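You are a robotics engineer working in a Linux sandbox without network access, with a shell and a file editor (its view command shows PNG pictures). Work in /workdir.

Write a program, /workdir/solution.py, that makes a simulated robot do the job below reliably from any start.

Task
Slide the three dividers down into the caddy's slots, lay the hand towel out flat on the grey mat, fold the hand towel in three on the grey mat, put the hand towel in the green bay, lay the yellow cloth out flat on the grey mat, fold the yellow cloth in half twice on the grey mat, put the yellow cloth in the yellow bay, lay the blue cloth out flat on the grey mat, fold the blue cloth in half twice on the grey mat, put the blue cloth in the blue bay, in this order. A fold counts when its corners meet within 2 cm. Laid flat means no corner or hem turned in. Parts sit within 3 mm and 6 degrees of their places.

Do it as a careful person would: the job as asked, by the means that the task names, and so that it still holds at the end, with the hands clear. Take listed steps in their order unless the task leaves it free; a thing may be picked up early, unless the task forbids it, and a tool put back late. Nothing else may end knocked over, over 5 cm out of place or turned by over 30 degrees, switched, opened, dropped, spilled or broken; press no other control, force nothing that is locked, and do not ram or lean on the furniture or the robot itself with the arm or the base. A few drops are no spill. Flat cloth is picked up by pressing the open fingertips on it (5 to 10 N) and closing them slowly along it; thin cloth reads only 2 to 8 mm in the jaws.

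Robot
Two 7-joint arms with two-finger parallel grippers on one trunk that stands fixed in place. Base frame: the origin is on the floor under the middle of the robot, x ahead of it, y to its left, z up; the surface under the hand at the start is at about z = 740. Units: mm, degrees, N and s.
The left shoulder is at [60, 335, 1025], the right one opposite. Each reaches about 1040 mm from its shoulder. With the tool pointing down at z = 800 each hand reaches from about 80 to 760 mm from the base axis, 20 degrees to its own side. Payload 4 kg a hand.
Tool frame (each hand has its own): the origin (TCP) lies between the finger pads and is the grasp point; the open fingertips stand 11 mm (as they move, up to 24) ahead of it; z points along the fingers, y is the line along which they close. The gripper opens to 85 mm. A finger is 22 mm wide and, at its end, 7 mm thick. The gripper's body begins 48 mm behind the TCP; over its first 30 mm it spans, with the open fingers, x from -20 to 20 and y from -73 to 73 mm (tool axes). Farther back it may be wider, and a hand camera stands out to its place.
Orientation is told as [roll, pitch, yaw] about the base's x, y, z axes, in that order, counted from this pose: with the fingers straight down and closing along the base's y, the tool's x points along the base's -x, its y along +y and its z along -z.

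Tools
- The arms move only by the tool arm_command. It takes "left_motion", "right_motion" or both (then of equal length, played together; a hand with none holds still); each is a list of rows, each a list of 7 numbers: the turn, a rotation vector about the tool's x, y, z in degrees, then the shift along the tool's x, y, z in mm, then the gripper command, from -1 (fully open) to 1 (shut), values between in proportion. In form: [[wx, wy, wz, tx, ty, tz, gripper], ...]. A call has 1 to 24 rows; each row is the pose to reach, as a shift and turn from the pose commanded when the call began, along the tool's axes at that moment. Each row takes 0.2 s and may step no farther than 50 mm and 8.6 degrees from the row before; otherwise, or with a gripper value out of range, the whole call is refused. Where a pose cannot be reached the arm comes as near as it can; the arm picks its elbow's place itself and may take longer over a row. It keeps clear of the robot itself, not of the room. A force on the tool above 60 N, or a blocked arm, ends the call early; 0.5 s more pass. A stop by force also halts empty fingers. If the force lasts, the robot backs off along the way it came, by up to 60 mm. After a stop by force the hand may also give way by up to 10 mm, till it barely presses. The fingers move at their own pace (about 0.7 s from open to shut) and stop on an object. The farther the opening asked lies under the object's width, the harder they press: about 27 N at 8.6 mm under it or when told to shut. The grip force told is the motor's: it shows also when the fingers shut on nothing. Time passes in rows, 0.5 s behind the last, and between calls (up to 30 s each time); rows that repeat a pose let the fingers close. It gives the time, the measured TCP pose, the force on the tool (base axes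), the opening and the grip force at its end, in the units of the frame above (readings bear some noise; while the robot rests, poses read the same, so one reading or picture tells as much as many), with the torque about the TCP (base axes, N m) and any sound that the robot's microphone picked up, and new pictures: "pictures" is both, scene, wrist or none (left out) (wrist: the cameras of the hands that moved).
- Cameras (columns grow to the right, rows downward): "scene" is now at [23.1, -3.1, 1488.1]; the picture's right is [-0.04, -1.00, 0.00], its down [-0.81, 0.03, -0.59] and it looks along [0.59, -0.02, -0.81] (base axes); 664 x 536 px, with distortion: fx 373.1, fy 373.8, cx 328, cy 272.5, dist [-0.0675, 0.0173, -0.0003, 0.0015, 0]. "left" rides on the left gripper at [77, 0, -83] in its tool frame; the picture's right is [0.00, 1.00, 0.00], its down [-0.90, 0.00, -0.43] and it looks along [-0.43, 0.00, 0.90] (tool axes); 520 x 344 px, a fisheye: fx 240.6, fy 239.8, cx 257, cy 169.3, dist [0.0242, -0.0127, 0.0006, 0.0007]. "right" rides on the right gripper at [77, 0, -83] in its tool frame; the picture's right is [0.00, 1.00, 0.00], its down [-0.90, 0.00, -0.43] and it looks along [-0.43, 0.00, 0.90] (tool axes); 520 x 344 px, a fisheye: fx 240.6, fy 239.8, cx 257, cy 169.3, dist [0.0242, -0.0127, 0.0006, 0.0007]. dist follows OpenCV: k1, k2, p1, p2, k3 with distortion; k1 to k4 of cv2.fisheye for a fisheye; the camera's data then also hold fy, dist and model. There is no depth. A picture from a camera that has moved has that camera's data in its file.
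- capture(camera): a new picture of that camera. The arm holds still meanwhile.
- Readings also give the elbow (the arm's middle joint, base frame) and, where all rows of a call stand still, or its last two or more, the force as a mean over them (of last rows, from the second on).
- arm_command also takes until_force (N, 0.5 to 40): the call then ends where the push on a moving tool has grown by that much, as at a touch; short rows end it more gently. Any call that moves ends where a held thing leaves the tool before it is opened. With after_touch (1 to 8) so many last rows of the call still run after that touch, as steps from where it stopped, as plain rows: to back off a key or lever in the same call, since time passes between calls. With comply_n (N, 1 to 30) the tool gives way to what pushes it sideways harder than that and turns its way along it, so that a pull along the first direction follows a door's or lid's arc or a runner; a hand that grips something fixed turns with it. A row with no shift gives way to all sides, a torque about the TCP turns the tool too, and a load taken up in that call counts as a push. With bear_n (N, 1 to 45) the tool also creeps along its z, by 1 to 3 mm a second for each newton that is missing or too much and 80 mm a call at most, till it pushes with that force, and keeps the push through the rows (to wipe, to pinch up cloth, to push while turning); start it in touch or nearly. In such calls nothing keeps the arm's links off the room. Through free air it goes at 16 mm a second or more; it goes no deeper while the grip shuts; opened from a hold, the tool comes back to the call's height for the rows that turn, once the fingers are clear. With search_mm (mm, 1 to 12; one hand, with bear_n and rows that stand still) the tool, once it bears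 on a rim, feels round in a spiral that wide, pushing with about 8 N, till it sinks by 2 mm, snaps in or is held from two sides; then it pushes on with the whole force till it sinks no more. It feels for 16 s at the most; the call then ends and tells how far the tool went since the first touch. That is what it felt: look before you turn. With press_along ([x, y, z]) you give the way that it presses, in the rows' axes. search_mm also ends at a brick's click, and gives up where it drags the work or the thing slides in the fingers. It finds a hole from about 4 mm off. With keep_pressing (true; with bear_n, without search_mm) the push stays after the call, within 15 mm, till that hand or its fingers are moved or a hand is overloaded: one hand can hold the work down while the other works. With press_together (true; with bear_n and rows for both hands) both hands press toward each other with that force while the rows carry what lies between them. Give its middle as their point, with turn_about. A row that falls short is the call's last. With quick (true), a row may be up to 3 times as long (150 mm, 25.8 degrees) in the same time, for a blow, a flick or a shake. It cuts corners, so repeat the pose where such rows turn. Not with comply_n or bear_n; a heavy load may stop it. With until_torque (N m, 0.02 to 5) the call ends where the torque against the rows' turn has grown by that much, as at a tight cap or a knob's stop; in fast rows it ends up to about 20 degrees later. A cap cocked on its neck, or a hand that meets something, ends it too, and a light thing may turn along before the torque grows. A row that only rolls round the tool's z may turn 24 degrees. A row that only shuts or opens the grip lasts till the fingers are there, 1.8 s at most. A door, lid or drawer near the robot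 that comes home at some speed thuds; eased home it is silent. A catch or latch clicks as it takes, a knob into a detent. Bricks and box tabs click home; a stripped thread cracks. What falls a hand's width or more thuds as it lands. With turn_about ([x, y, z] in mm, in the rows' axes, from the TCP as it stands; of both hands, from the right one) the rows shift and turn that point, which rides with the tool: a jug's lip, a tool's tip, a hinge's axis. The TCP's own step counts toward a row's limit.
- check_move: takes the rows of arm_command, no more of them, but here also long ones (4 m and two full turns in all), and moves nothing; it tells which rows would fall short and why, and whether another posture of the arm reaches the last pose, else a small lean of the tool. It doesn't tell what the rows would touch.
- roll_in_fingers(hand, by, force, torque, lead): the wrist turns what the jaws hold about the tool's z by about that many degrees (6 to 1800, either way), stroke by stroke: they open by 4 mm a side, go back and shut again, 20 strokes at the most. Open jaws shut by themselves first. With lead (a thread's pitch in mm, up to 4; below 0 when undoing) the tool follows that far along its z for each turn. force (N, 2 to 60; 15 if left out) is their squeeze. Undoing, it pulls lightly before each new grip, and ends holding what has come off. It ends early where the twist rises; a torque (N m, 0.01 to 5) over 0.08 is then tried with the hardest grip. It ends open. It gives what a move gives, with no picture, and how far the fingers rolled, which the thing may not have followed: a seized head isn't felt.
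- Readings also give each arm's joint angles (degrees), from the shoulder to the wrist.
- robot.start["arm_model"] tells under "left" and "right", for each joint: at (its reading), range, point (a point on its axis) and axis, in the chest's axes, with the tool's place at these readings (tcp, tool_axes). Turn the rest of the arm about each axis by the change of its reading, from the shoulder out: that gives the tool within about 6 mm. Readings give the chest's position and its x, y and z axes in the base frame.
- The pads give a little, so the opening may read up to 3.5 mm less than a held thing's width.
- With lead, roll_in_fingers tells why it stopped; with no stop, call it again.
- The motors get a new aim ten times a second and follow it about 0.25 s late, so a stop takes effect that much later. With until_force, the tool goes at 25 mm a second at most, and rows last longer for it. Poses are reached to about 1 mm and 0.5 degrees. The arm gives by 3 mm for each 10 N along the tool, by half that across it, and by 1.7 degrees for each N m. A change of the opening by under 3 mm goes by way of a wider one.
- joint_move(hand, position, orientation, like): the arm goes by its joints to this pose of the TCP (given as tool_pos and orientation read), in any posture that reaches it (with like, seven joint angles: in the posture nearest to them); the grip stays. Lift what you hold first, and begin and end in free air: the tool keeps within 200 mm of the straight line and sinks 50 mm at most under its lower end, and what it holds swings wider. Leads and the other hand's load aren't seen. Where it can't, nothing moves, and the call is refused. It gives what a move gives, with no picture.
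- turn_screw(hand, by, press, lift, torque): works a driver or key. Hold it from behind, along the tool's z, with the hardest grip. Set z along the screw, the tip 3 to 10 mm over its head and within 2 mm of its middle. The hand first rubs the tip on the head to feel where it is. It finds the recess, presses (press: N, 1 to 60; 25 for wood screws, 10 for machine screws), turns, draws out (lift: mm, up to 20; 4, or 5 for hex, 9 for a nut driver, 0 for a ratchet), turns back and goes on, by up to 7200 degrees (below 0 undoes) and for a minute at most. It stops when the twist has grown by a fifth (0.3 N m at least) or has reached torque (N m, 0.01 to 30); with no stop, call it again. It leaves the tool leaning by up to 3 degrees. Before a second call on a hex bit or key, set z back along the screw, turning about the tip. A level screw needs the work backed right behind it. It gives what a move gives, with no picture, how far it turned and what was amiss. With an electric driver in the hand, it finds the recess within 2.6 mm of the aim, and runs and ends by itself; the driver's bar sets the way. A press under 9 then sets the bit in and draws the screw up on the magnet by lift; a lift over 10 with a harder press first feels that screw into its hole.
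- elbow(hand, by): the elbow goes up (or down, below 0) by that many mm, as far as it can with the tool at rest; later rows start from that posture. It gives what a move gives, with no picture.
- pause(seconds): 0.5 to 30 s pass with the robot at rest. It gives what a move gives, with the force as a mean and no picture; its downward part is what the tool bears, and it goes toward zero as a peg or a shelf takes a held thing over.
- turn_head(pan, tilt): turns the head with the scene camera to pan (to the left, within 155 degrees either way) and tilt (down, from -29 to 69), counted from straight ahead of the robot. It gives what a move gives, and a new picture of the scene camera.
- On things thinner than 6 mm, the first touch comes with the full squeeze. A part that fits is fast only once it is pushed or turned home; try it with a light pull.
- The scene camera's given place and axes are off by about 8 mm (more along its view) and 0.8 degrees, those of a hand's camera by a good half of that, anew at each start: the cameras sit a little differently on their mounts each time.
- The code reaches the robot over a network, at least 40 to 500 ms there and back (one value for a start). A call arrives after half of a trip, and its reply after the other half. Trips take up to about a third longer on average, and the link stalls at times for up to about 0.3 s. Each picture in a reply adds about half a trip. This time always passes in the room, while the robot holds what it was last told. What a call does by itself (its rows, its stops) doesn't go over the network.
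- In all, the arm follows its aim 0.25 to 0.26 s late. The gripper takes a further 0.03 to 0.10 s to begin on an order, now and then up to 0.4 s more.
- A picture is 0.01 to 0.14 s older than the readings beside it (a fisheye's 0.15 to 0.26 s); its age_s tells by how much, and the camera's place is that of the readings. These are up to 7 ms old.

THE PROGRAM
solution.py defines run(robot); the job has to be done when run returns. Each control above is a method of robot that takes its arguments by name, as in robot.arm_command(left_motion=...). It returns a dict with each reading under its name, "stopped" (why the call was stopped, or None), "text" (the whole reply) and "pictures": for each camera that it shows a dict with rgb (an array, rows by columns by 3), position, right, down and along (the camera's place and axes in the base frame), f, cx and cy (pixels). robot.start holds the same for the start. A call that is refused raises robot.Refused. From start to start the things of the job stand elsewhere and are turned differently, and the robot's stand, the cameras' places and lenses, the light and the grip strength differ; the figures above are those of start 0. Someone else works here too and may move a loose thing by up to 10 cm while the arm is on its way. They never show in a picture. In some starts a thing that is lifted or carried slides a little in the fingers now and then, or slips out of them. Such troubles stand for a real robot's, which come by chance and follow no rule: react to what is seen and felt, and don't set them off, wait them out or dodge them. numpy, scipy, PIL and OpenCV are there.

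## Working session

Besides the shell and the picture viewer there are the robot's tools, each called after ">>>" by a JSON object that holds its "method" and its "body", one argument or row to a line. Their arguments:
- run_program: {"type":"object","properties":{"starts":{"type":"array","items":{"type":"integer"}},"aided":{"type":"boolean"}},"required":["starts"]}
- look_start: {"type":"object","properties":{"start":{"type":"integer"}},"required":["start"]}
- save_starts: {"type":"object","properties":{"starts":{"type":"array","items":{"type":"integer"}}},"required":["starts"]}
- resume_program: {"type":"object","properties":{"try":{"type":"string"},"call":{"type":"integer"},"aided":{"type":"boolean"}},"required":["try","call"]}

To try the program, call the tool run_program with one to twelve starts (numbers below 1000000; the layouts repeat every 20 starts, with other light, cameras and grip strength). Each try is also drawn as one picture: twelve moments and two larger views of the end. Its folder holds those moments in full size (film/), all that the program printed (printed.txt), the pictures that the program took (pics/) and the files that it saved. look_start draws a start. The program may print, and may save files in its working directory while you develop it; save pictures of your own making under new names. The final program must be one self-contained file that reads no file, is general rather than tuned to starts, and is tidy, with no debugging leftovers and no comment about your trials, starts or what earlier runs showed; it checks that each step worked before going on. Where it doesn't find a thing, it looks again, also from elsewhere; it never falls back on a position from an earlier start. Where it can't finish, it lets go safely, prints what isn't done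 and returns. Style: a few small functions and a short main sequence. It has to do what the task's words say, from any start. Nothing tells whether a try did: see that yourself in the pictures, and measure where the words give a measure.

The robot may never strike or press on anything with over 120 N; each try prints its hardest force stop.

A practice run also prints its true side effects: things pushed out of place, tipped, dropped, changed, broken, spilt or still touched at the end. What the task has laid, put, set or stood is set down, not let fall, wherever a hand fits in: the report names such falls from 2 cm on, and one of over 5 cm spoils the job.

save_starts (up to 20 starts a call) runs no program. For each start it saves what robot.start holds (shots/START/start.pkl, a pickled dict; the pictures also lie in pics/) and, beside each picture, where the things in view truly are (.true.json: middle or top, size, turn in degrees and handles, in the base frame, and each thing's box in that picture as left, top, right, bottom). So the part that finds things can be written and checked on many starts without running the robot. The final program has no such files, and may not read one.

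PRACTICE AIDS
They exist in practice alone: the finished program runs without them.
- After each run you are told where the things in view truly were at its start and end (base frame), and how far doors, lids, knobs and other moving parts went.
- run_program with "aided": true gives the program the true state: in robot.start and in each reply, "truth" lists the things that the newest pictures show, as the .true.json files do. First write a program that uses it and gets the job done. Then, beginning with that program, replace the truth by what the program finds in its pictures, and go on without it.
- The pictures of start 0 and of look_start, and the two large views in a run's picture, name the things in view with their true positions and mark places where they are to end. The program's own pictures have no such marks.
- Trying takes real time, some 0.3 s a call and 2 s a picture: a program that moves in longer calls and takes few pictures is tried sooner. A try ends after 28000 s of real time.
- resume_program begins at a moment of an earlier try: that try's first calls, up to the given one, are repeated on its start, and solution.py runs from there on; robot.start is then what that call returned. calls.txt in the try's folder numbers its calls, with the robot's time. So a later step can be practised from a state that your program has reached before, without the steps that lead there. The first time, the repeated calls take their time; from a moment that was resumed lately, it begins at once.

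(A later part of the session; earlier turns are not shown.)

>>> {"method": "run_program", "body": {
  "starts": [111,106,119,201,202,203,204,205,206,207,208,209]
}}

```text
start 111: the program ran to its end; ended at 323 s after 105 calls; force stops 0; side effects: divider2 is still touched; picture: runs/010_start111/film.png
truly, at the start (base frame, mm): divider middle [639.0, 325.0, 759.0], turned -103.0 degrees; divider middle [676.0, 317.0, 759.0], turned -103.0 degrees; divider middle [713.0, 308.0, 759.0], turned -103.0 degrees; hand towel middle [724.0, 56.0, 756.0]; grey mat top [660.0, -40.0, 740.0], turned 90.0 degrees; green bay top [531.0, -165.0, 744.0], turned -90.0 degrees; yellow cloth middle [752.0, -295.0, 760.0]; yellow bay top [366.0, -255.0, 744.0], turned -90.0 degrees; blue cloth middle [697.0, -147.0, 759.0]; blue bay top [366.0, -75.0, 744.0], turned -90.0 degrees; cloth caddy middle [442.0, -165.0, 757.0], turned -90.0 degrees; divider holder middle [676.0, 317.0, 748.0], turned -103.0 degrees; orange t-shirt middle [396.0, -517.0, 766.0]; shirt basket middle [520.0, -525.0, 765.0], turned -90.0 degrees; orange t-shirt middle [635.0, -509.0, 770.0]
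truly, at the end (base frame, mm): divider middle [453.0, 152.0, 741.0], turned -10.0 degrees; divider middle [457.0, -254.0, 759.0], turned -90.0 degrees; divider middle [418.0, 275.0, 813.0], turned 0.0 degrees; hand towel middle [724.0, 56.0, 756.0]; grey mat top [660.0, -40.0, 740.0], turned 90.0 degrees; green bay top [532.0, -162.0, 744.0], turned -90.0 degrees; yellow cloth middle [752.0, -295.0, 760.0]; yellow bay top [367.0, -252.0, 744.0], turned -90.0 degrees; blue cloth middle [697.0, -147.0, 759.0]; blue bay top [367.0, -72.0, 744.0], turned -90.0 degrees; orange t-shirt middle [396.0, -517.0, 766.0]; divider holder middle [681.0, 316.0, 748.0], turned -103.0 degrees; shirt basket middle [520.0, -525.0, 765.0], turned -90.0 degrees; cloth caddy middle [443.0, -162.0, 757.0], turned -90.0 degrees; orange t-shirt middle [635.0, -509.0, 770.0]; control knob middle [541.0, 687.0, 752.0], turned -90.0 degrees
^^^^^^^^^^^^^^^^^^^^^^^^^^^^^^^^^^^^^^^^^^^
SystemError: dev: too many troubles

start 106: the program ran to its end; ended at 447 s after 175 calls; force stops 0; side effects: divider1 is still touched; picture: runs/010_start106/film.png
truly, at the start (base frame, mm): divider middle [630.0, 369.0, 759.0], turned -97.0 degrees; divider middle [668.0, 364.0, 759.0], turned -97.0 degrees; divider middle [706.0, 360.0, 759.0], turned -97.0 degrees; hand towel middle [724.0, 56.0, 756.0]; grey mat top [660.0, -40.0, 740.0], turned 90.0 degrees; green bay top [532.0, -165.0, 744.0], turned -90.0 degrees; yellow cloth middle [753.0, -295.0, 760.0]; yellow bay top [366.0, -255.0, 744.0], turned -90.0 degrees; blue cloth middle [697.0, -147.0, 759.0]; blue bay top [366.0, -75.0, 744.0], turned -90.0 degrees; cloth caddy middle [442.0, -165.0, 757.0], turned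 -90.0 degrees; divider holder middle [668.0, 364.0, 748.0], turned -97.0 degrees; orange t-shirt middle [396.0, -517.0, 766.0]; shirt basket middle [520.0, -525.0, 765.0], turned -90.0 degrees; orange t-shirt middle [635.0, -509.0, 770.0]
truly, at the end (base frame, mm): divider middle [365.0, -165.0, 759.0], turned 0.0 degrees; divider middle [418.0, 225.0, 814.0], turned -180.0 degrees; divider middle [456.0, -257.0, 759.0], turned -90.0 degrees; hand towel middle [724.0, 56.0, 756.0]; yellow cloth middle [753.0, -295.0, 760.0]; blue cloth middle [697.0, -147.0, 759.0]; blue bay top [366.0, -75.0, 744.0], turned -90.0 degrees; divider holder middle [664.0, 365.0, 748.0], turned -97.0 degrees; control knob middle [541.0, 687.0, 752.0], turned -90.0 degrees; control knob middle [541.0, 743.0, 752.0], turned -90.0 degrees; fuse middle [595.0, 678.0, 753.0], turned -90.0 degrees; cloth caddy middle [442.0, -165.0, 757.0], turned -90.0 degrees; relay middle [607.0, 743.0, 761.0], turned -75.0 degrees; fuse middle [637.0, 678.0, 753.0], turned -90.0 degrees
^^^^^^^^^^^^^^^^^^^^^^^^^^^^^^^^^^^^^^^^^^^
SystemError: dev: too many troubles

start 119: the program ran to its end; ended at 566 s after 196 calls; force stops 0; side effects: none; picture: runs/010_start119/film.png
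truly, at the start (base frame, mm): divider middle [628.0, 388.0, 759.0], turned -114.0 degrees; divider middle [662.0, 373.0, 759.0], turned -114.0 degrees; divider middle [697.0, 357.0, 759.0], turned -114.0 degrees; hand towel middle [724.0, 56.0, 756.0]; grey mat top [660.0, -40.0, 740.0], turned 90.0 degrees; green bay top [532.0, -165.0, 744.0], turned -90.0 degrees; yellow cloth middle [753.0, -295.0, 760.0]; yellow bay top [366.0, -255.0, 744.0], turned -90.0 degrees; blue cloth middle [697.0, -147.0, 759.0]; blue bay top [366.0, -75.0, 744.0], turned -90.0 degrees; cloth caddy middle [442.0, -165.0, 757.0], turned -90.0 degrees; divider holder middle [662.0, 373.0, 748.0], turned -114.0 degrees; orange t-shirt middle [396.0, -517.0, 766.0]; shirt basket middle [520.0, -525.0, 765.0], turned -90.0 degrees; orange t-shirt middle [635.0, -509.0, 770.0]
truly, at the end (base frame, mm): divider middle [455.0, -257.0, 759.0], turned 90.0 degrees; divider middle [365.0, -165.0, 759.0], turned 180.0 degrees; divider middle [426.0, 295.0, 749.0], turned 171.0 degrees; hand towel middle [724.0, 56.0, 756.0]; grey mat top [660.0, -40.0, 740.0], turned 90.0 degrees; green bay top [531.0, -165.0, 744.0], turned -90.0 degrees; yellow cloth middle [753.0, -295.0, 760.0]; yellow bay top [366.0, -255.0, 744.0], turned -90.0 degrees; blue cloth middle [697.0, -147.0, 759.0]; blue bay top [366.0, -75.0, 744.0], turned -90.0 degrees; divider holder middle [470.0, 308.0, 748.0], turned 171.0 degrees; orange t-shirt middle [396.0, -517.0, 766.0]; shirt basket middle [520.0, -525.0, 765.0], turned -90.0 degrees; cloth caddy middle [442.0, -165.0, 757.0], turned -90.0 degrees; orange t-shirt middle [635.0, -509.0, 770.0]; control knob middle [541.0, 687.0, 752.0], turned -90.0 degrees
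^^^^^^^^^^^^^^^^^^^^^^^^^^^^^^^^^^^^^^^^^^^
SystemError: dev: too many troubles

start 201: the program ran to its end; ended at 405 s after 144 calls; force stops 0; side effects: none; picture: runs/010_start201/film.png
truly, at the start (base frame, mm): divider middle [627.0, 328.0, 759.0], turned -86.0 degrees; divider middle [665.0, 331.0, 759.0], turned -86.0 degrees; divider middle [703.0, 334.0, 759.0], turned -86.0 degrees; hand towel middle [724.0, 56.0, 756.0]; grey mat top [660.0, -40.0, 740.0], turned 90.0 degrees; green bay top [532.0, -165.0, 744.0], turned -90.0 degrees; yellow cloth middle [753.0, -295.0, 760.0]; yellow bay top [366.0, -255.0, 744.0], turned -90.0 degrees; blue cloth middle [697.0, -147.0, 759.0]; blue bay top [366.0, -75.0, 744.0], turned -90.0 degrees; cloth caddy middle [442.0, -165.0, 757.0], turned -90.0 degrees; orange t-shirt middle [396.0, -517.0, 766.0]; shirt basket middle [520.0, -525.0, 765.0], turned -90.0 degrees; orange t-shirt middle [635.0, -509.0, 770.0]; divider holder middle [665.0, 331.0, 748.0], turned -86.0 degrees
truly, at the end (base frame, mm): divider middle [627.0, 328.0, 759.0], turned -86.0 degrees; divider middle [665.0, 331.0, 759.0], turned -86.0 degrees; divider middle [703.0, 334.0, 759.0], turned -86.0 degrees; hand towel middle [442.0, 350.0, 753.0]; grey mat top [660.0, -40.0, 740.0], turned 90.0 degrees; green bay top [521.0, -149.0, 744.0], turned -89.0 degrees; yellow cloth middle [753.0, -295.0, 760.0]; yellow bay top [357.0, -243.0, 744.0], turned -89.0 degrees; blue cloth middle [697.0, -145.0, 758.0]; blue bay top [353.0, -63.0, 744.0], turned -89.0 degrees; orange t-shirt middle [396.0, -517.0, 766.0]; divider holder middle [665.0, 331.0, 748.0], turned -86.0 degrees; shirt basket middle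 [520.0, -525.0, 765.0], turned -90.0 degrees; cloth caddy middle [431.0, -151.0, 757.0], turned -89.0 degrees; orange t-shirt middle [635.0, -509.0, 770.0]; control knob middle [541.0, 687.0, 752.0], turned -90.0 degrees

start 202: the program ran to its end; ended at 102 s after 38 calls; force stops 0; side effects: none; picture: runs/010_start202/film.png
truly, at the start (base frame, mm): divider middle [631.0, 372.0, 759.0], turned -91.0 degrees; divider middle [669.0, 372.0, 759.0], turned -91.0 degrees; divider middle [707.0, 371.0, 759.0], turned -91.0 degrees; hand towel middle [724.0, 56.0, 756.0]; grey mat top [660.0, -40.0, 740.0], turned 90.0 degrees; green bay top [531.0, -165.0, 744.0], turned -90.0 degrees; yellow cloth middle [752.0, -295.0, 760.0]; yellow bay top [366.0, -255.0, 744.0], turned -90.0 degrees; blue cloth middle [697.0, -147.0, 759.0]; blue bay top [366.0, -75.0, 744.0], turned -90.0 degrees; cloth caddy middle [442.0, -165.0, 757.0], turned -90.0 degrees; divider holder middle [669.0, 372.0, 748.0], turned -91.0 degrees; orange t-shirt middle [635.0, -509.0, 770.0]; orange t-shirt middle [396.0, -517.0, 766.0]; shirt basket middle [520.0, -525.0, 765.0], turned -90.0 degrees
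truly, at the end (base frame, mm): divider middle [631.0, 372.0, 759.0], turned -91.0 degrees; divider middle [669.0, 372.0, 759.0], turned -91.0 degrees; divider middle [707.0, 371.0, 759.0], turned -91.0 degrees; hand towel middle [724.0, 56.0, 756.0]; grey mat top [660.0, -40.0, 740.0], turned 90.0 degrees; green bay top [532.0, -165.0, 744.0], turned -90.0 degrees; yellow cloth middle [752.0, -295.0, 760.0]; yellow bay top [366.0, -255.0, 744.0], turned -90.0 degrees; blue cloth middle [697.0, -147.0, 759.0]; blue bay top [366.0, -75.0, 744.0], turned -90.0 degrees; orange t-shirt middle [396.0, -517.0, 766.0]; shirt basket middle [520.0, -525.0, 765.0], turned -90.0 degrees; control knob middle [541.0, 687.0, 752.0], turned -90.0 degrees; cloth caddy middle [442.0, -165.0, 757.0], turned -90.0 degrees; orange t-shirt middle [635.0, -509.0, 770.0]; control knob middle [541.0, 743.0, 752.0], turned -90.0 degrees
loth is not to be seen")
<run_path>.Trouble: the yellow cloth is not to be seen

start 203: the program ran to its end; ended at 341 s after 136 calls; force stops 0; side effects: none; picture: runs/010_start203/film.png
truly, at the start (base frame, mm): divider middle [582.0, 263.0, 759.0], turned -87.0 degrees; divider middle [620.0, 264.0, 759.0], turned -87.0 degrees; divider middle [658.0, 266.0, 759.0], turned -87.0 degrees; hand towel middle [674.0, 6.0, 756.0]; grey mat top [610.0, -90.0, 740.0], turned 90.0 degrees; green bay top [482.0, -215.0, 744.0], turned -90.0 degrees; yellow cloth middle [703.0, -345.0, 760.0]; yellow bay top [316.0, -305.0, 744.0], turned -90.0 degrees; blue cloth middle [647.0, -197.0, 759.0]; blue bay top [316.0, -125.0, 744.0], turned -90.0 degrees; cloth caddy middle [392.0, -215.0, 757.0], turned -90.0 degrees; divider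 holder middle [620.0, 264.0, 748.0], turned -87.0 degrees; orange t-shirt middle [585.0, -559.0, 770.0]
truly, at the end (base frame, mm): divider middle [582.0, 263.0, 759.0], turned -87.0 degrees; divider middle [620.0, 264.0, 759.0], turned -87.0 degrees; divider middle [658.0, 266.0, 759.0], turned -87.0 degrees; hand towel middle [674.0, 6.0, 756.0]; grey mat top [610.0, -90.0, 740.0], turned 90.0 degrees; green bay top [482.0, -215.0, 744.0], turned -90.0 degrees; yellow cloth middle [704.0, -348.0, 759.0]; yellow bay top [316.0, -305.0, 744.0], turned -90.0 degrees; blue cloth middle [639.0, -163.0, 752.0]; blue bay top [316.0, -125.0, 744.0], turned -90.0 degrees; cloth caddy middle [392.0, -215.0, 757.0], turned -90.0 degrees; control knob middle [491.0, 637.0, 752.0], turned -90.0 degrees; control knob middle [491.0, 693.0, 752.0], turned -90.0 degrees; fuse middle [545.0, 628.0, 753.0], turned -90.0 degrees; relay middle [557.0, 693.0, 761.0], turned -75.0 degrees; orange t-shirt middle [585.0, -559.0, 770.0]

start 204: the program ran to its end; ended at 389 s after 168 calls; force stops 1, the hardest at 60 N; side effects: none; picture: runs/010_start204/film.png
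truly, at the start (base frame, mm): divider middle [628.0, 346.0, 759.0], turned -113.0 degrees; divider middle [663.0, 332.0, 759.0], turned -113.0 degrees; divider middle [698.0, 317.0, 759.0], turned -113.0 degrees; hand towel middle [724.0, 56.0, 756.0]; grey mat top [660.0, -40.0, 740.0], turned 90.0 degrees; green bay top [531.0, -165.0, 744.0], turned -90.0 degrees; yellow cloth middle [752.0, -295.0, 760.0]; yellow bay top [366.0, -255.0, 744.0], turned -90.0 degrees; blue cloth middle [697.0, -147.0, 759.0]; blue bay top [366.0, -75.0, 744.0], turned -90.0 degrees; cloth caddy middle [442.0, -165.0, 757.0], turned -90.0 degrees; divider holder middle [663.0, 332.0, 748.0], turned -113.0 degrees; orange t-shirt middle [635.0, -509.0, 770.0]; orange t-shirt middle [396.0, -517.0, 766.0]; shirt basket middle [520.0, -525.0, 765.0], turned -90.0 degrees
truly, at the end (base frame, mm): divider middle [588.0, 347.0, 741.0], turned -112.0 degrees; divider middle [652.0, 327.0, 759.0], turned -112.0 degrees; divider middle [687.0, 312.0, 759.0], turned -112.0 degrees; hand towel middle [452.0, 482.0, 751.0]; grey mat top [660.0, -40.0, 740.0], turned 90.0 degrees; green bay top [508.0, -130.0, 744.0], turned -86.0 degrees; yellow cloth middle [752.0, -295.0, 760.0]; yellow bay top [349.0, -232.0, 744.0], turned -86.0 degrees; blue cloth middle [697.0, -147.0, 759.0]; blue bay top [336.0, -53.0, 744.0], turned -86.0 degrees; control knob middle [541.0, 687.0, 752.0], turned -90.0 degrees; control knob middle [541.0, 743.0, 752.0], turned -90.0 degrees; orange t-shirt middle [396.0, -517.0, 766.0]; fuse middle [637.0, 678.0, 753.0], turned -90.0 degrees; relay middle [607.0, 743.0, 761.0], turned -75.0 degrees; fuse middle [679.0, 678.0, 753.0], turned -90.0 degrees

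start 205: the program ran to its end; ended at 333 s after 122 calls; force stops 0; side effects: none; picture: runs/010_start205/film.png
truly, at the start (base frame, mm): divider middle [627.0, 351.0, 759.0], turned -90.0 degrees; divider middle [665.0, 351.0, 759.0], turned -90.0 degrees; divider middle [703.0, 351.0, 759.0], turned -90.0 degrees; hand towel middle [724.0, 56.0, 756.0]; grey mat top [660.0, -40.0, 740.0], turned 90.0 degrees; green bay top [532.0, -165.0, 744.0], turned -90.0 degrees; yellow cloth middle [753.0, -295.0, 760.0]; yellow bay top [366.0, -255.0, 744.0], turned -90.0 degrees; blue cloth middle [697.0, -147.0, 759.0]; blue bay top [366.0, -75.0, 744.0], turned -90.0 degrees; control knob middle [541.0, 687.0, 752.0], turned -90.0 degrees; control knob middle [541.0, 743.0, 752.0], turned -90.0 degrees; fuse middle [595.0, 678.0, 753.0], turned -90.0 degrees; cloth caddy middle [442.0, -165.0, 757.0], turned -90.0 degrees; relay middle [607.0, 743.0, 761.0], turned -75.0 degrees; fuse middle [637.0, 678.0, 753.0], turned -90.0 degrees
truly, at the end (base frame, mm): divider middle [627.0, 351.0, 759.0], turned -90.0 degrees; divider middle [665.0, 351.0, 759.0], turned -90.0 degrees; divider middle [703.0, 351.0, 759.0], turned -90.0 degrees; hand towel middle [724.0, 56.0, 756.0]; grey mat top [660.0, -40.0, 740.0], turned 90.0 degrees; green bay top [532.0, -165.0, 744.0], turned -90.0 degrees; yellow cloth middle [429.0, 382.0, 748.0]; yellow bay top [366.0, -255.0, 744.0], turned -90.0 degrees; blue cloth middle [694.0, -145.0, 757.0]; blue bay top [366.0, -75.0, 744.0], turned -90.0 degrees; orange t-shirt middle [396.0, -517.0, 766.0]; shirt basket middle [520.0, -525.0, 765.0], turned -90.0 degrees; cloth caddy middle [442.0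, -165.0, 757.0], turned -90.0 degrees; divider holder middle [665.0, 351.0, 748.0], turned -90.0 degrees; orange t-shirt middle [635.0, -509.0, 770.0]; control knob middle [541.0, 687.0, 752.0], turned -90.0 degrees

start 206: the program ran to its end; ended at 306 s after 122 calls; force stops 0; side effects: none; picture: runs/010_start206/film.png
truly, at the start (base frame, mm): divider middle [630.0, 369.0, 759.0], turned -97.0 degrees; divider middle [668.0, 364.0, 759.0], turned -97.0 degrees; divider middle [706.0, 360.0, 759.0], turned -97.0 degrees; hand towel middle [724.0, 56.0, 756.0]; grey mat top [660.0, -40.0, 740.0], turned 90.0 degrees; green bay top [532.0, -165.0, 744.0], turned -90.0 degrees; yellow cloth middle [753.0, -295.0, 760.0]; yellow bay top [366.0, -255.0, 744.0], turned -90.0 degrees; blue cloth middle [697.0, -147.0, 759.0]; blue bay top [366.0, -75.0, 744.0], turned -90.0 degrees; cloth caddy middle [442.0, -165.0, 757.0], turned -90.0 degrees; control knob middle [541.0, 687.0, 752.0], turned -90.0 degrees; control knob middle [541.0, 743.0, 752.0], turned -90.0 degrees; fuse middle [595.0, 678.0, 753.0], turned -90.0 degrees; relay middle [607.0, 743.0, 761.0], turned -75.0 degrees; fuse middle [637.0, 678.0, 753.0], turned -90.0 degrees
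truly, at the end (base frame, mm): divider middle [630.0, 369.0, 759.0], turned -97.0 degrees; divider middle [668.0, 364.0, 759.0], turned -97.0 degrees; divider middle [706.0, 360.0, 759.0], turned -97.0 degrees; hand towel middle [724.0, 52.0, 755.0]; grey mat top [660.0, -40.0, 740.0], turned 90.0 degrees; green bay top [532.0, -165.0, 744.0], turned -90.0 degrees; yellow cloth middle [753.0, -295.0, 760.0]; yellow bay top [366.0, -255.0, 744.0], turned -90.0 degrees; blue cloth middle [685.0, -107.0, 755.0]; blue bay top [366.0, -75.0, 744.0], turned -90.0 degrees; cloth caddy middle [442.0, -165.0, 757.0], turned -90.0 degrees; control knob middle [541.0, 687.0, 752.0], turned -90.0 degrees; orange t-shirt middle [635.0, -509.0, 770.0]; control knob middle [541.0, 743.0, 752.0], turned -90.0 degrees; fuse middle [595.0, 678.0, 753.0], turned -90.0 degrees; relay middle [607.0, 743.0, 761.0], turned -75.0 degrees

start 207: the program ran to its end; ended at 399 s after 156 calls; force stops 0; side effects: none; picture: runs/010_start207/film.png
truly, at the start (base frame, mm): divider middle [628.0, 360.0, 759.0], turned -100.0 degrees; divider middle [665.0, 354.0, 759.0], turned -100.0 degrees; divider middle [703.0, 347.0, 759.0], turned -100.0 degrees; hand towel middle [724.0, 56.0, 756.0]; grey mat top [660.0, -40.0, 740.0], turned 90.0 degrees; green bay top [532.0, -165.0, 744.0], turned -90.0 degrees; yellow cloth middle [753.0, -295.0, 760.0]; yellow bay top [366.0, -255.0, 744.0], turned -90.0 degrees; blue cloth middle [697.0, -147.0, 759.0]; blue bay top [366.0, -75.0, 744.0], turned -90.0 degrees; cloth caddy middle [442.0, -165.0, 757.0], turned -90.0 degrees; divider holder middle [665.0, 354.0, 748.0], turned -100.0 degrees
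truly, at the end (base frame, mm): divider middle [628.0, 360.0, 759.0], turned -100.0 degrees; divider middle [665.0, 354.0, 759.0], turned -100.0 degrees; divider middle [703.0, 347.0, 759.0], turned -100.0 degrees; hand towel middle [467.0, 457.0, 750.0]; grey mat top [660.0, -40.0, 740.0], turned 90.0 degrees; green bay top [521.0, -155.0, 744.0], turned -88.0 degrees; yellow cloth middle [753.0, -295.0, 760.0]; yellow bay top [358.0, -249.0, 744.0], turned -88.0 degrees; blue cloth middle [697.0, -147.0, 759.0]; blue bay top [353.0, -69.0, 744.0], turned -88.0 degrees; orange t-shirt middle [396.0, -517.0, 766.0]; fuse middle [595.0, 678.0, 753.0], turned -90.0 degrees; shirt basket middle [520.0, -525.0, 765.0], turned -90.0 degrees; divider holder middle [665.0, 354.0, 748.0], turned -100.0 degrees; fuse middle [637.0, 678.0, 753.0], turned -90.0 degrees; control knob middle [541.0, 743.0, 752.0], turned -90.0 degrees

start 208: the program ran to its end; ended at 431 s after 154 calls; force stops 0; side effects: none; picture: runs/010_start208/film.png
truly, at the start (base frame, mm): divider middle [637.0, 307.0, 759.0], turned -78.0 degrees; divider middle [674.0, 315.0, 759.0], turned -78.0 degrees; divider middle [711.0, 323.0, 759.0], turned -78.0 degrees; hand towel middle [724.0, 56.0, 756.0]; grey mat top [660.0, -40.0, 740.0], turned 90.0 degrees; green bay top [531.0, -165.0, 744.0], turned -90.0 degrees; yellow cloth middle [752.0, -295.0, 760.0]; yellow bay top [366.0, -255.0, 744.0], turned -90.0 degrees; blue cloth middle [697.0, -147.0, 759.0]; blue bay top [366.0, -75.0, 744.0], turned -90.0 degrees; cloth caddy middle [442.0, -165.0, 757.0], turned -90.0 degrees; orange t-shirt middle [635.0, -509.0, 770.0]; shirt basket middle [520.0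, -525.0, 765.0], turned -90.0 degrees; orange t-shirt middle [396.0, -517.0, 766.0]; divider holder middle [674.0, 315.0, 748.0], turned -78.0 degrees
truly, at the end (base frame, mm): divider middle [637.0, 307.0, 759.0], turned -78.0 degrees; divider middle [674.0, 315.0, 759.0], turned -78.0 degrees; divider middle [711.0, 323.0, 759.0], turned -78.0 degrees; hand towel middle [724.0, 56.0, 756.0]; grey mat top [660.0, -40.0, 740.0], turned 90.0 degrees; green bay top [532.0, -165.0, 744.0], turned -90.0 degrees; yellow cloth middle [423.0, 407.0, 747.0]; yellow bay top [366.0, -255.0, 744.0], turned -90.0 degrees; blue cloth middle [697.0, -146.0, 757.0]; blue bay top [366.0, -75.0, 744.0], turned -90.0 degrees; orange t-shirt middle [396.0, -517.0, 766.0]; shirt basket middle [520.0, -525.0, 765.0], turned -90.0 degrees; cloth caddy middle [442.0, -165.0, 757.0], turned -90.0 degrees; orange t-shirt middle [635.0, -509.0, 770.0]; divider holder middle [674.0, 315.0, 748.0], turned -78.0 degrees; control knob middle [541.0, 687.0, 752.0], turned -90.0 degrees

start 209: the program ran to its end; ended at 348 s after 142 calls; force stops 0; side effects: none; picture: runs/010_start209/film.png
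truly, at the start (base frame, mm): divider middle [640.0, 382.0, 759.0], turned -96.0 degrees; divider middle [678.0, 378.0, 759.0], turned -96.0 degrees; divider middle [715.0, 374.0, 759.0], turned -96.0 degrees; hand towel middle [724.0, 56.0, 756.0]; grey mat top [660.0, -40.0, 740.0], turned 90.0 degrees; green bay top [531.0, -165.0, 744.0], turned -90.0 degrees; yellow cloth middle [752.0, -295.0, 760.0]; yellow bay top [366.0, -255.0, 744.0], turned -90.0 degrees; blue cloth middle [697.0, -147.0, 759.0]; blue bay top [366.0, -75.0, 744.0], turned -90.0 degrees; cloth caddy middle [442.0, -165.0, 757.0], turned -90.0 degrees; control knob middle [541.0, 687.0, 752.0], turned -90.0 degrees; orange t-shirt middle [396.0, -517.0, 766.0]; control knob middle [541.0, 743.0, 752.0], turned -90.0 degrees; orange t-shirt middle [635.0, -509.0, 770.0]; shirt basket middle [520.0, -525.0, 765.0], turned -90.0 degrees
truly, at the end (base frame, mm): divider middle [640.0, 382.0, 759.0], turned -96.0 degrees; divider middle [678.0, 378.0, 759.0], turned -96.0 degrees; divider middle [715.0, 374.0, 759.0], turned -96.0 degrees; hand towel middle [724.0, 56.0, 756.0]; grey mat top [660.0, -40.0, 740.0], turned 90.0 degrees; green bay top [532.0, -165.0, 744.0], turned -90.0 degrees; yellow cloth middle [752.0, -295.0, 760.0]; yellow bay top [366.0, -255.0, 744.0], turned -90.0 degrees; blue cloth middle [420.0, 424.0, 744.0]; blue bay top [366.0, -75.0, 744.0], turned -90.0 degrees; orange t-shirt middle [396.0, -517.0, 766.0]; control knob middle [541.0, 687.0, 752.0], turned -90.0 degrees; shirt basket middle [520.0, -525.0, 765.0], turned -90.0 degrees; fuse middle [595.0, 678.0, 753.0], turned -90.0 degrees; divider holder middle [678.0, 378.0, 748.0], turned -96.0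 degrees; cloth caddy middle [442.0, -165.0, 757.0], turned -90.0 degrees
```

```bash
cd /workdir; for r in runs/010_start1*; do echo $r; grep -vE "caddy \[|force|bars|STATE" $r/log.txt | cut -c1-110 | tail -n 22; done
```

```text
runs/010_start106
[44 133s r238] seen [ -5.6 817.9   0.2] 0.59547174 [ 413.2  120.6  841.7    0.3   14.9 -179.9]
[50 147s r265] home [-1.7  1.2  5.8] [-0.1 -0.7 -0.4  0.  -0.2 -0.1]
[54 153s r273] seated 7.3999908419261375 -0.9999996729754912 -4.711613434592298e-09 0.57114434
[64 180s r298] DROPPED at [544.3 247.2 824.9   0.1  15.  131.4]
[78 216s r340] seen [ -7.4 813.7  -0. ] 0.5698893 [413.1 119.  838.3  -0.2  15.2 179.9]
[84 229s r360] home [-0.5  2.8  7.5] [ 0.5 -0.6  0.2  0.1  0.2  0.2]
[88 235s r368] seated -7.007784334552895 -1.1360587743129145 0.4417053164647801 0.57521635
[124 336s r463] seen [  3.6 813.5  -1.1] 0.6570275 [ 419.6  224.3  838.6   -0.1    0.3 -179.9]
[131 348s r488] Trying again: the caddy is not to be seen
[135 360s r499] seen [  3.6 815.5  -0.5] 0.66548216 [ 420.8  224.9  840.7    0.    -0.2 -179.9]
[142 372s r526] Trying again: the caddy is not to be seen
[146 384s r536] seen [  3.9 813.6  -0.5] 0.66010374 [ 420.   226.2  838.6    0.    -0.2 -179.9]
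[153 397s r566] Trying again: the caddy is not to be seen
[157 410s r577] seen [  3.5 815.1  -1.2] 0.65797544 [419.6 225.  840.1   0.    0.3 179.6]
[164 423s r606] Trying again: the caddy is not to be seen
[168 435s r618] seen [  3.5 814.6  -1.1] 0.6551591 [ 419.6  225.   840.     0.     0.2 -179.9]
GIVING UP Trying again: the caddy is not to be seen
[175 447s r646] dev stop
runs/010_start111
[44 145s r244] seen [ 77.7 848.3  -3. ] 0.107446045 [413.8 141.7 840.   -0.2  15.1 179.7]
[44 145s r244] Trying again: the divider is not seen in the hand
[48 158s r256] seen [ -5.7 816.    0.7] 0.3454876 [ 413.7  139.5  840.    -0.2   15.1 -179.8]
[54 174s r279] home [-1.1  1.7  2.7] [ 0.1 -1.6 14.6 -0.1  0.2  0.2]
[55 176s r280] Trying again: the divider did not go in
[59 191s r295] seen [ -6.8 815.6  -8.6] 0.3573714 [ 409.8  139.6  838.4    0.1   15.  -180. ]
[65 207s r321] home [-0.7  4.2  5.9] [ 0.6 -0.7  0.4 -0.4 -0.6 -0.1]
[69 214s r330] seated 7.392737068848897 -0.38321311533093194 -0.269540784454195 0.5509374
[81 249s r364] DROPPED at [443.5 142.  829.4   0.   15.1 169.6]
[97 296s r408] seen [ 78.5 854.4  -3.2] 0.10628639 [ 413.8  276.2  840.4    0.    15.2 -179.7]
[97 296s r408] Trying again: the divider is not seen in the hand
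[101 310s r419] seen [ 77.5 848.6  -1. ] 0.09708166 [ 414.3  274.2  839.     0.    15.1 -179.8]
[101 310s r419] Trying again: the divider is not seen in the hand
[105 323s r432] seen [ 77.9 846.9  -4.2] 0.11665484 [413.1 275.1 839.3   0.   14.6 179.7]
GIVING UP Trying again: the divider is not seen in the hand
[105 323s r432] dev stop
runs/010_start119
[44 135s r241] seen [ -6.1 815.1   1. ] 0.46529657 [ 413.   120.6  840.5    0.2   14.9 -179.9]
[50 150s r263] home [-0.4  0.2  6.5] [ 0.1 -1.  -0.4  0.2 -0.5 -0.1]
[54 156s r272] seated 7.407210926804668 -0.905942348709118 -0.38014367505541424 0.5785649
[66 188s r306] DROPPED at [ 660.4  324.6  826.1   -0.2   15.3 -122.5]
[97 287s r412] Trying again: the divider is not in the fingers
[99 290s r414] TEXT ['heard: thud, thud']
[116 344s r476] Trying again: no divider is to be seen
[135 404s r543] seen [-43.1 817.6   0.5] 0.5115243 [420.6 271.3 839.2  -0.2  -0.1 179.6]
[141 419s r564] home [-0.7  2.3  9.9] [   0.2   -0.3   -0.6    0.1   -0.4 -359.9]
[145 426s r572] seated -6.406714096465188 -1.1556381878315278 0.3587915097893982 0.46106863
[156 461s r608] Trying again: the divider is not in the fingers
[167 493s r646] STOP stopped in row 3 (left hand): the held thing left the tool; the commanded pose is now the
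[169 496s r648] Trying again: the divider is not in the fingers
[195 565s r715] STOP stopped in row 1 (left hand): the held thing left the tool; the commanded pose is now the
GIVING UP Trying again: the divider is not in the fingers
[196 566s r717] dev stop
```

```bash
cd /workdir && ls && wc -l src/* exp/* tools/* && ls runs | tail -30
```

```text
__pycache__
build.sh
exp
old
pics
runs
shots
solution.py
src
start0
tools
view
   94 src/base.py
  187 src/caddy.py
  126 src/cloth.py
   69 src/dev.py
  290 src/dividers.py
  119 src/rig.py
  122 src/vision.py
    9 exp/div.py
   18 exp/drop.py
   83 exp/e1.py
   17 tools/colstats.py
    6 tools/joints.py
    9 tools/lib.py
   19 tools/mont.py
   21 tools/pv.py
   15 tools/t_cal.py
   25 tools/t_cal2.py
   18 tools/t_cal3.py
   19 tools/t_cal4.py
   12 tools/t_div.py
   12 tools/t_div2.py
    6 tools/t_fit.py
   19 tools/t_slot.py
 1315 total
002_start1
003_start0
004_start0
005_start0
005_start21
006_start0
007_start0
008_start0
008_start103
008_start104
008_start107
008_start112
008_start115
009_start0
009_start103
009_start104
009_start112
009_start115
010_start106
010_start111
010_start119
010_start201
010_start202
010_start203
010_start204
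010_start205
010_start206
010_start207
010_start208
010_start209
```

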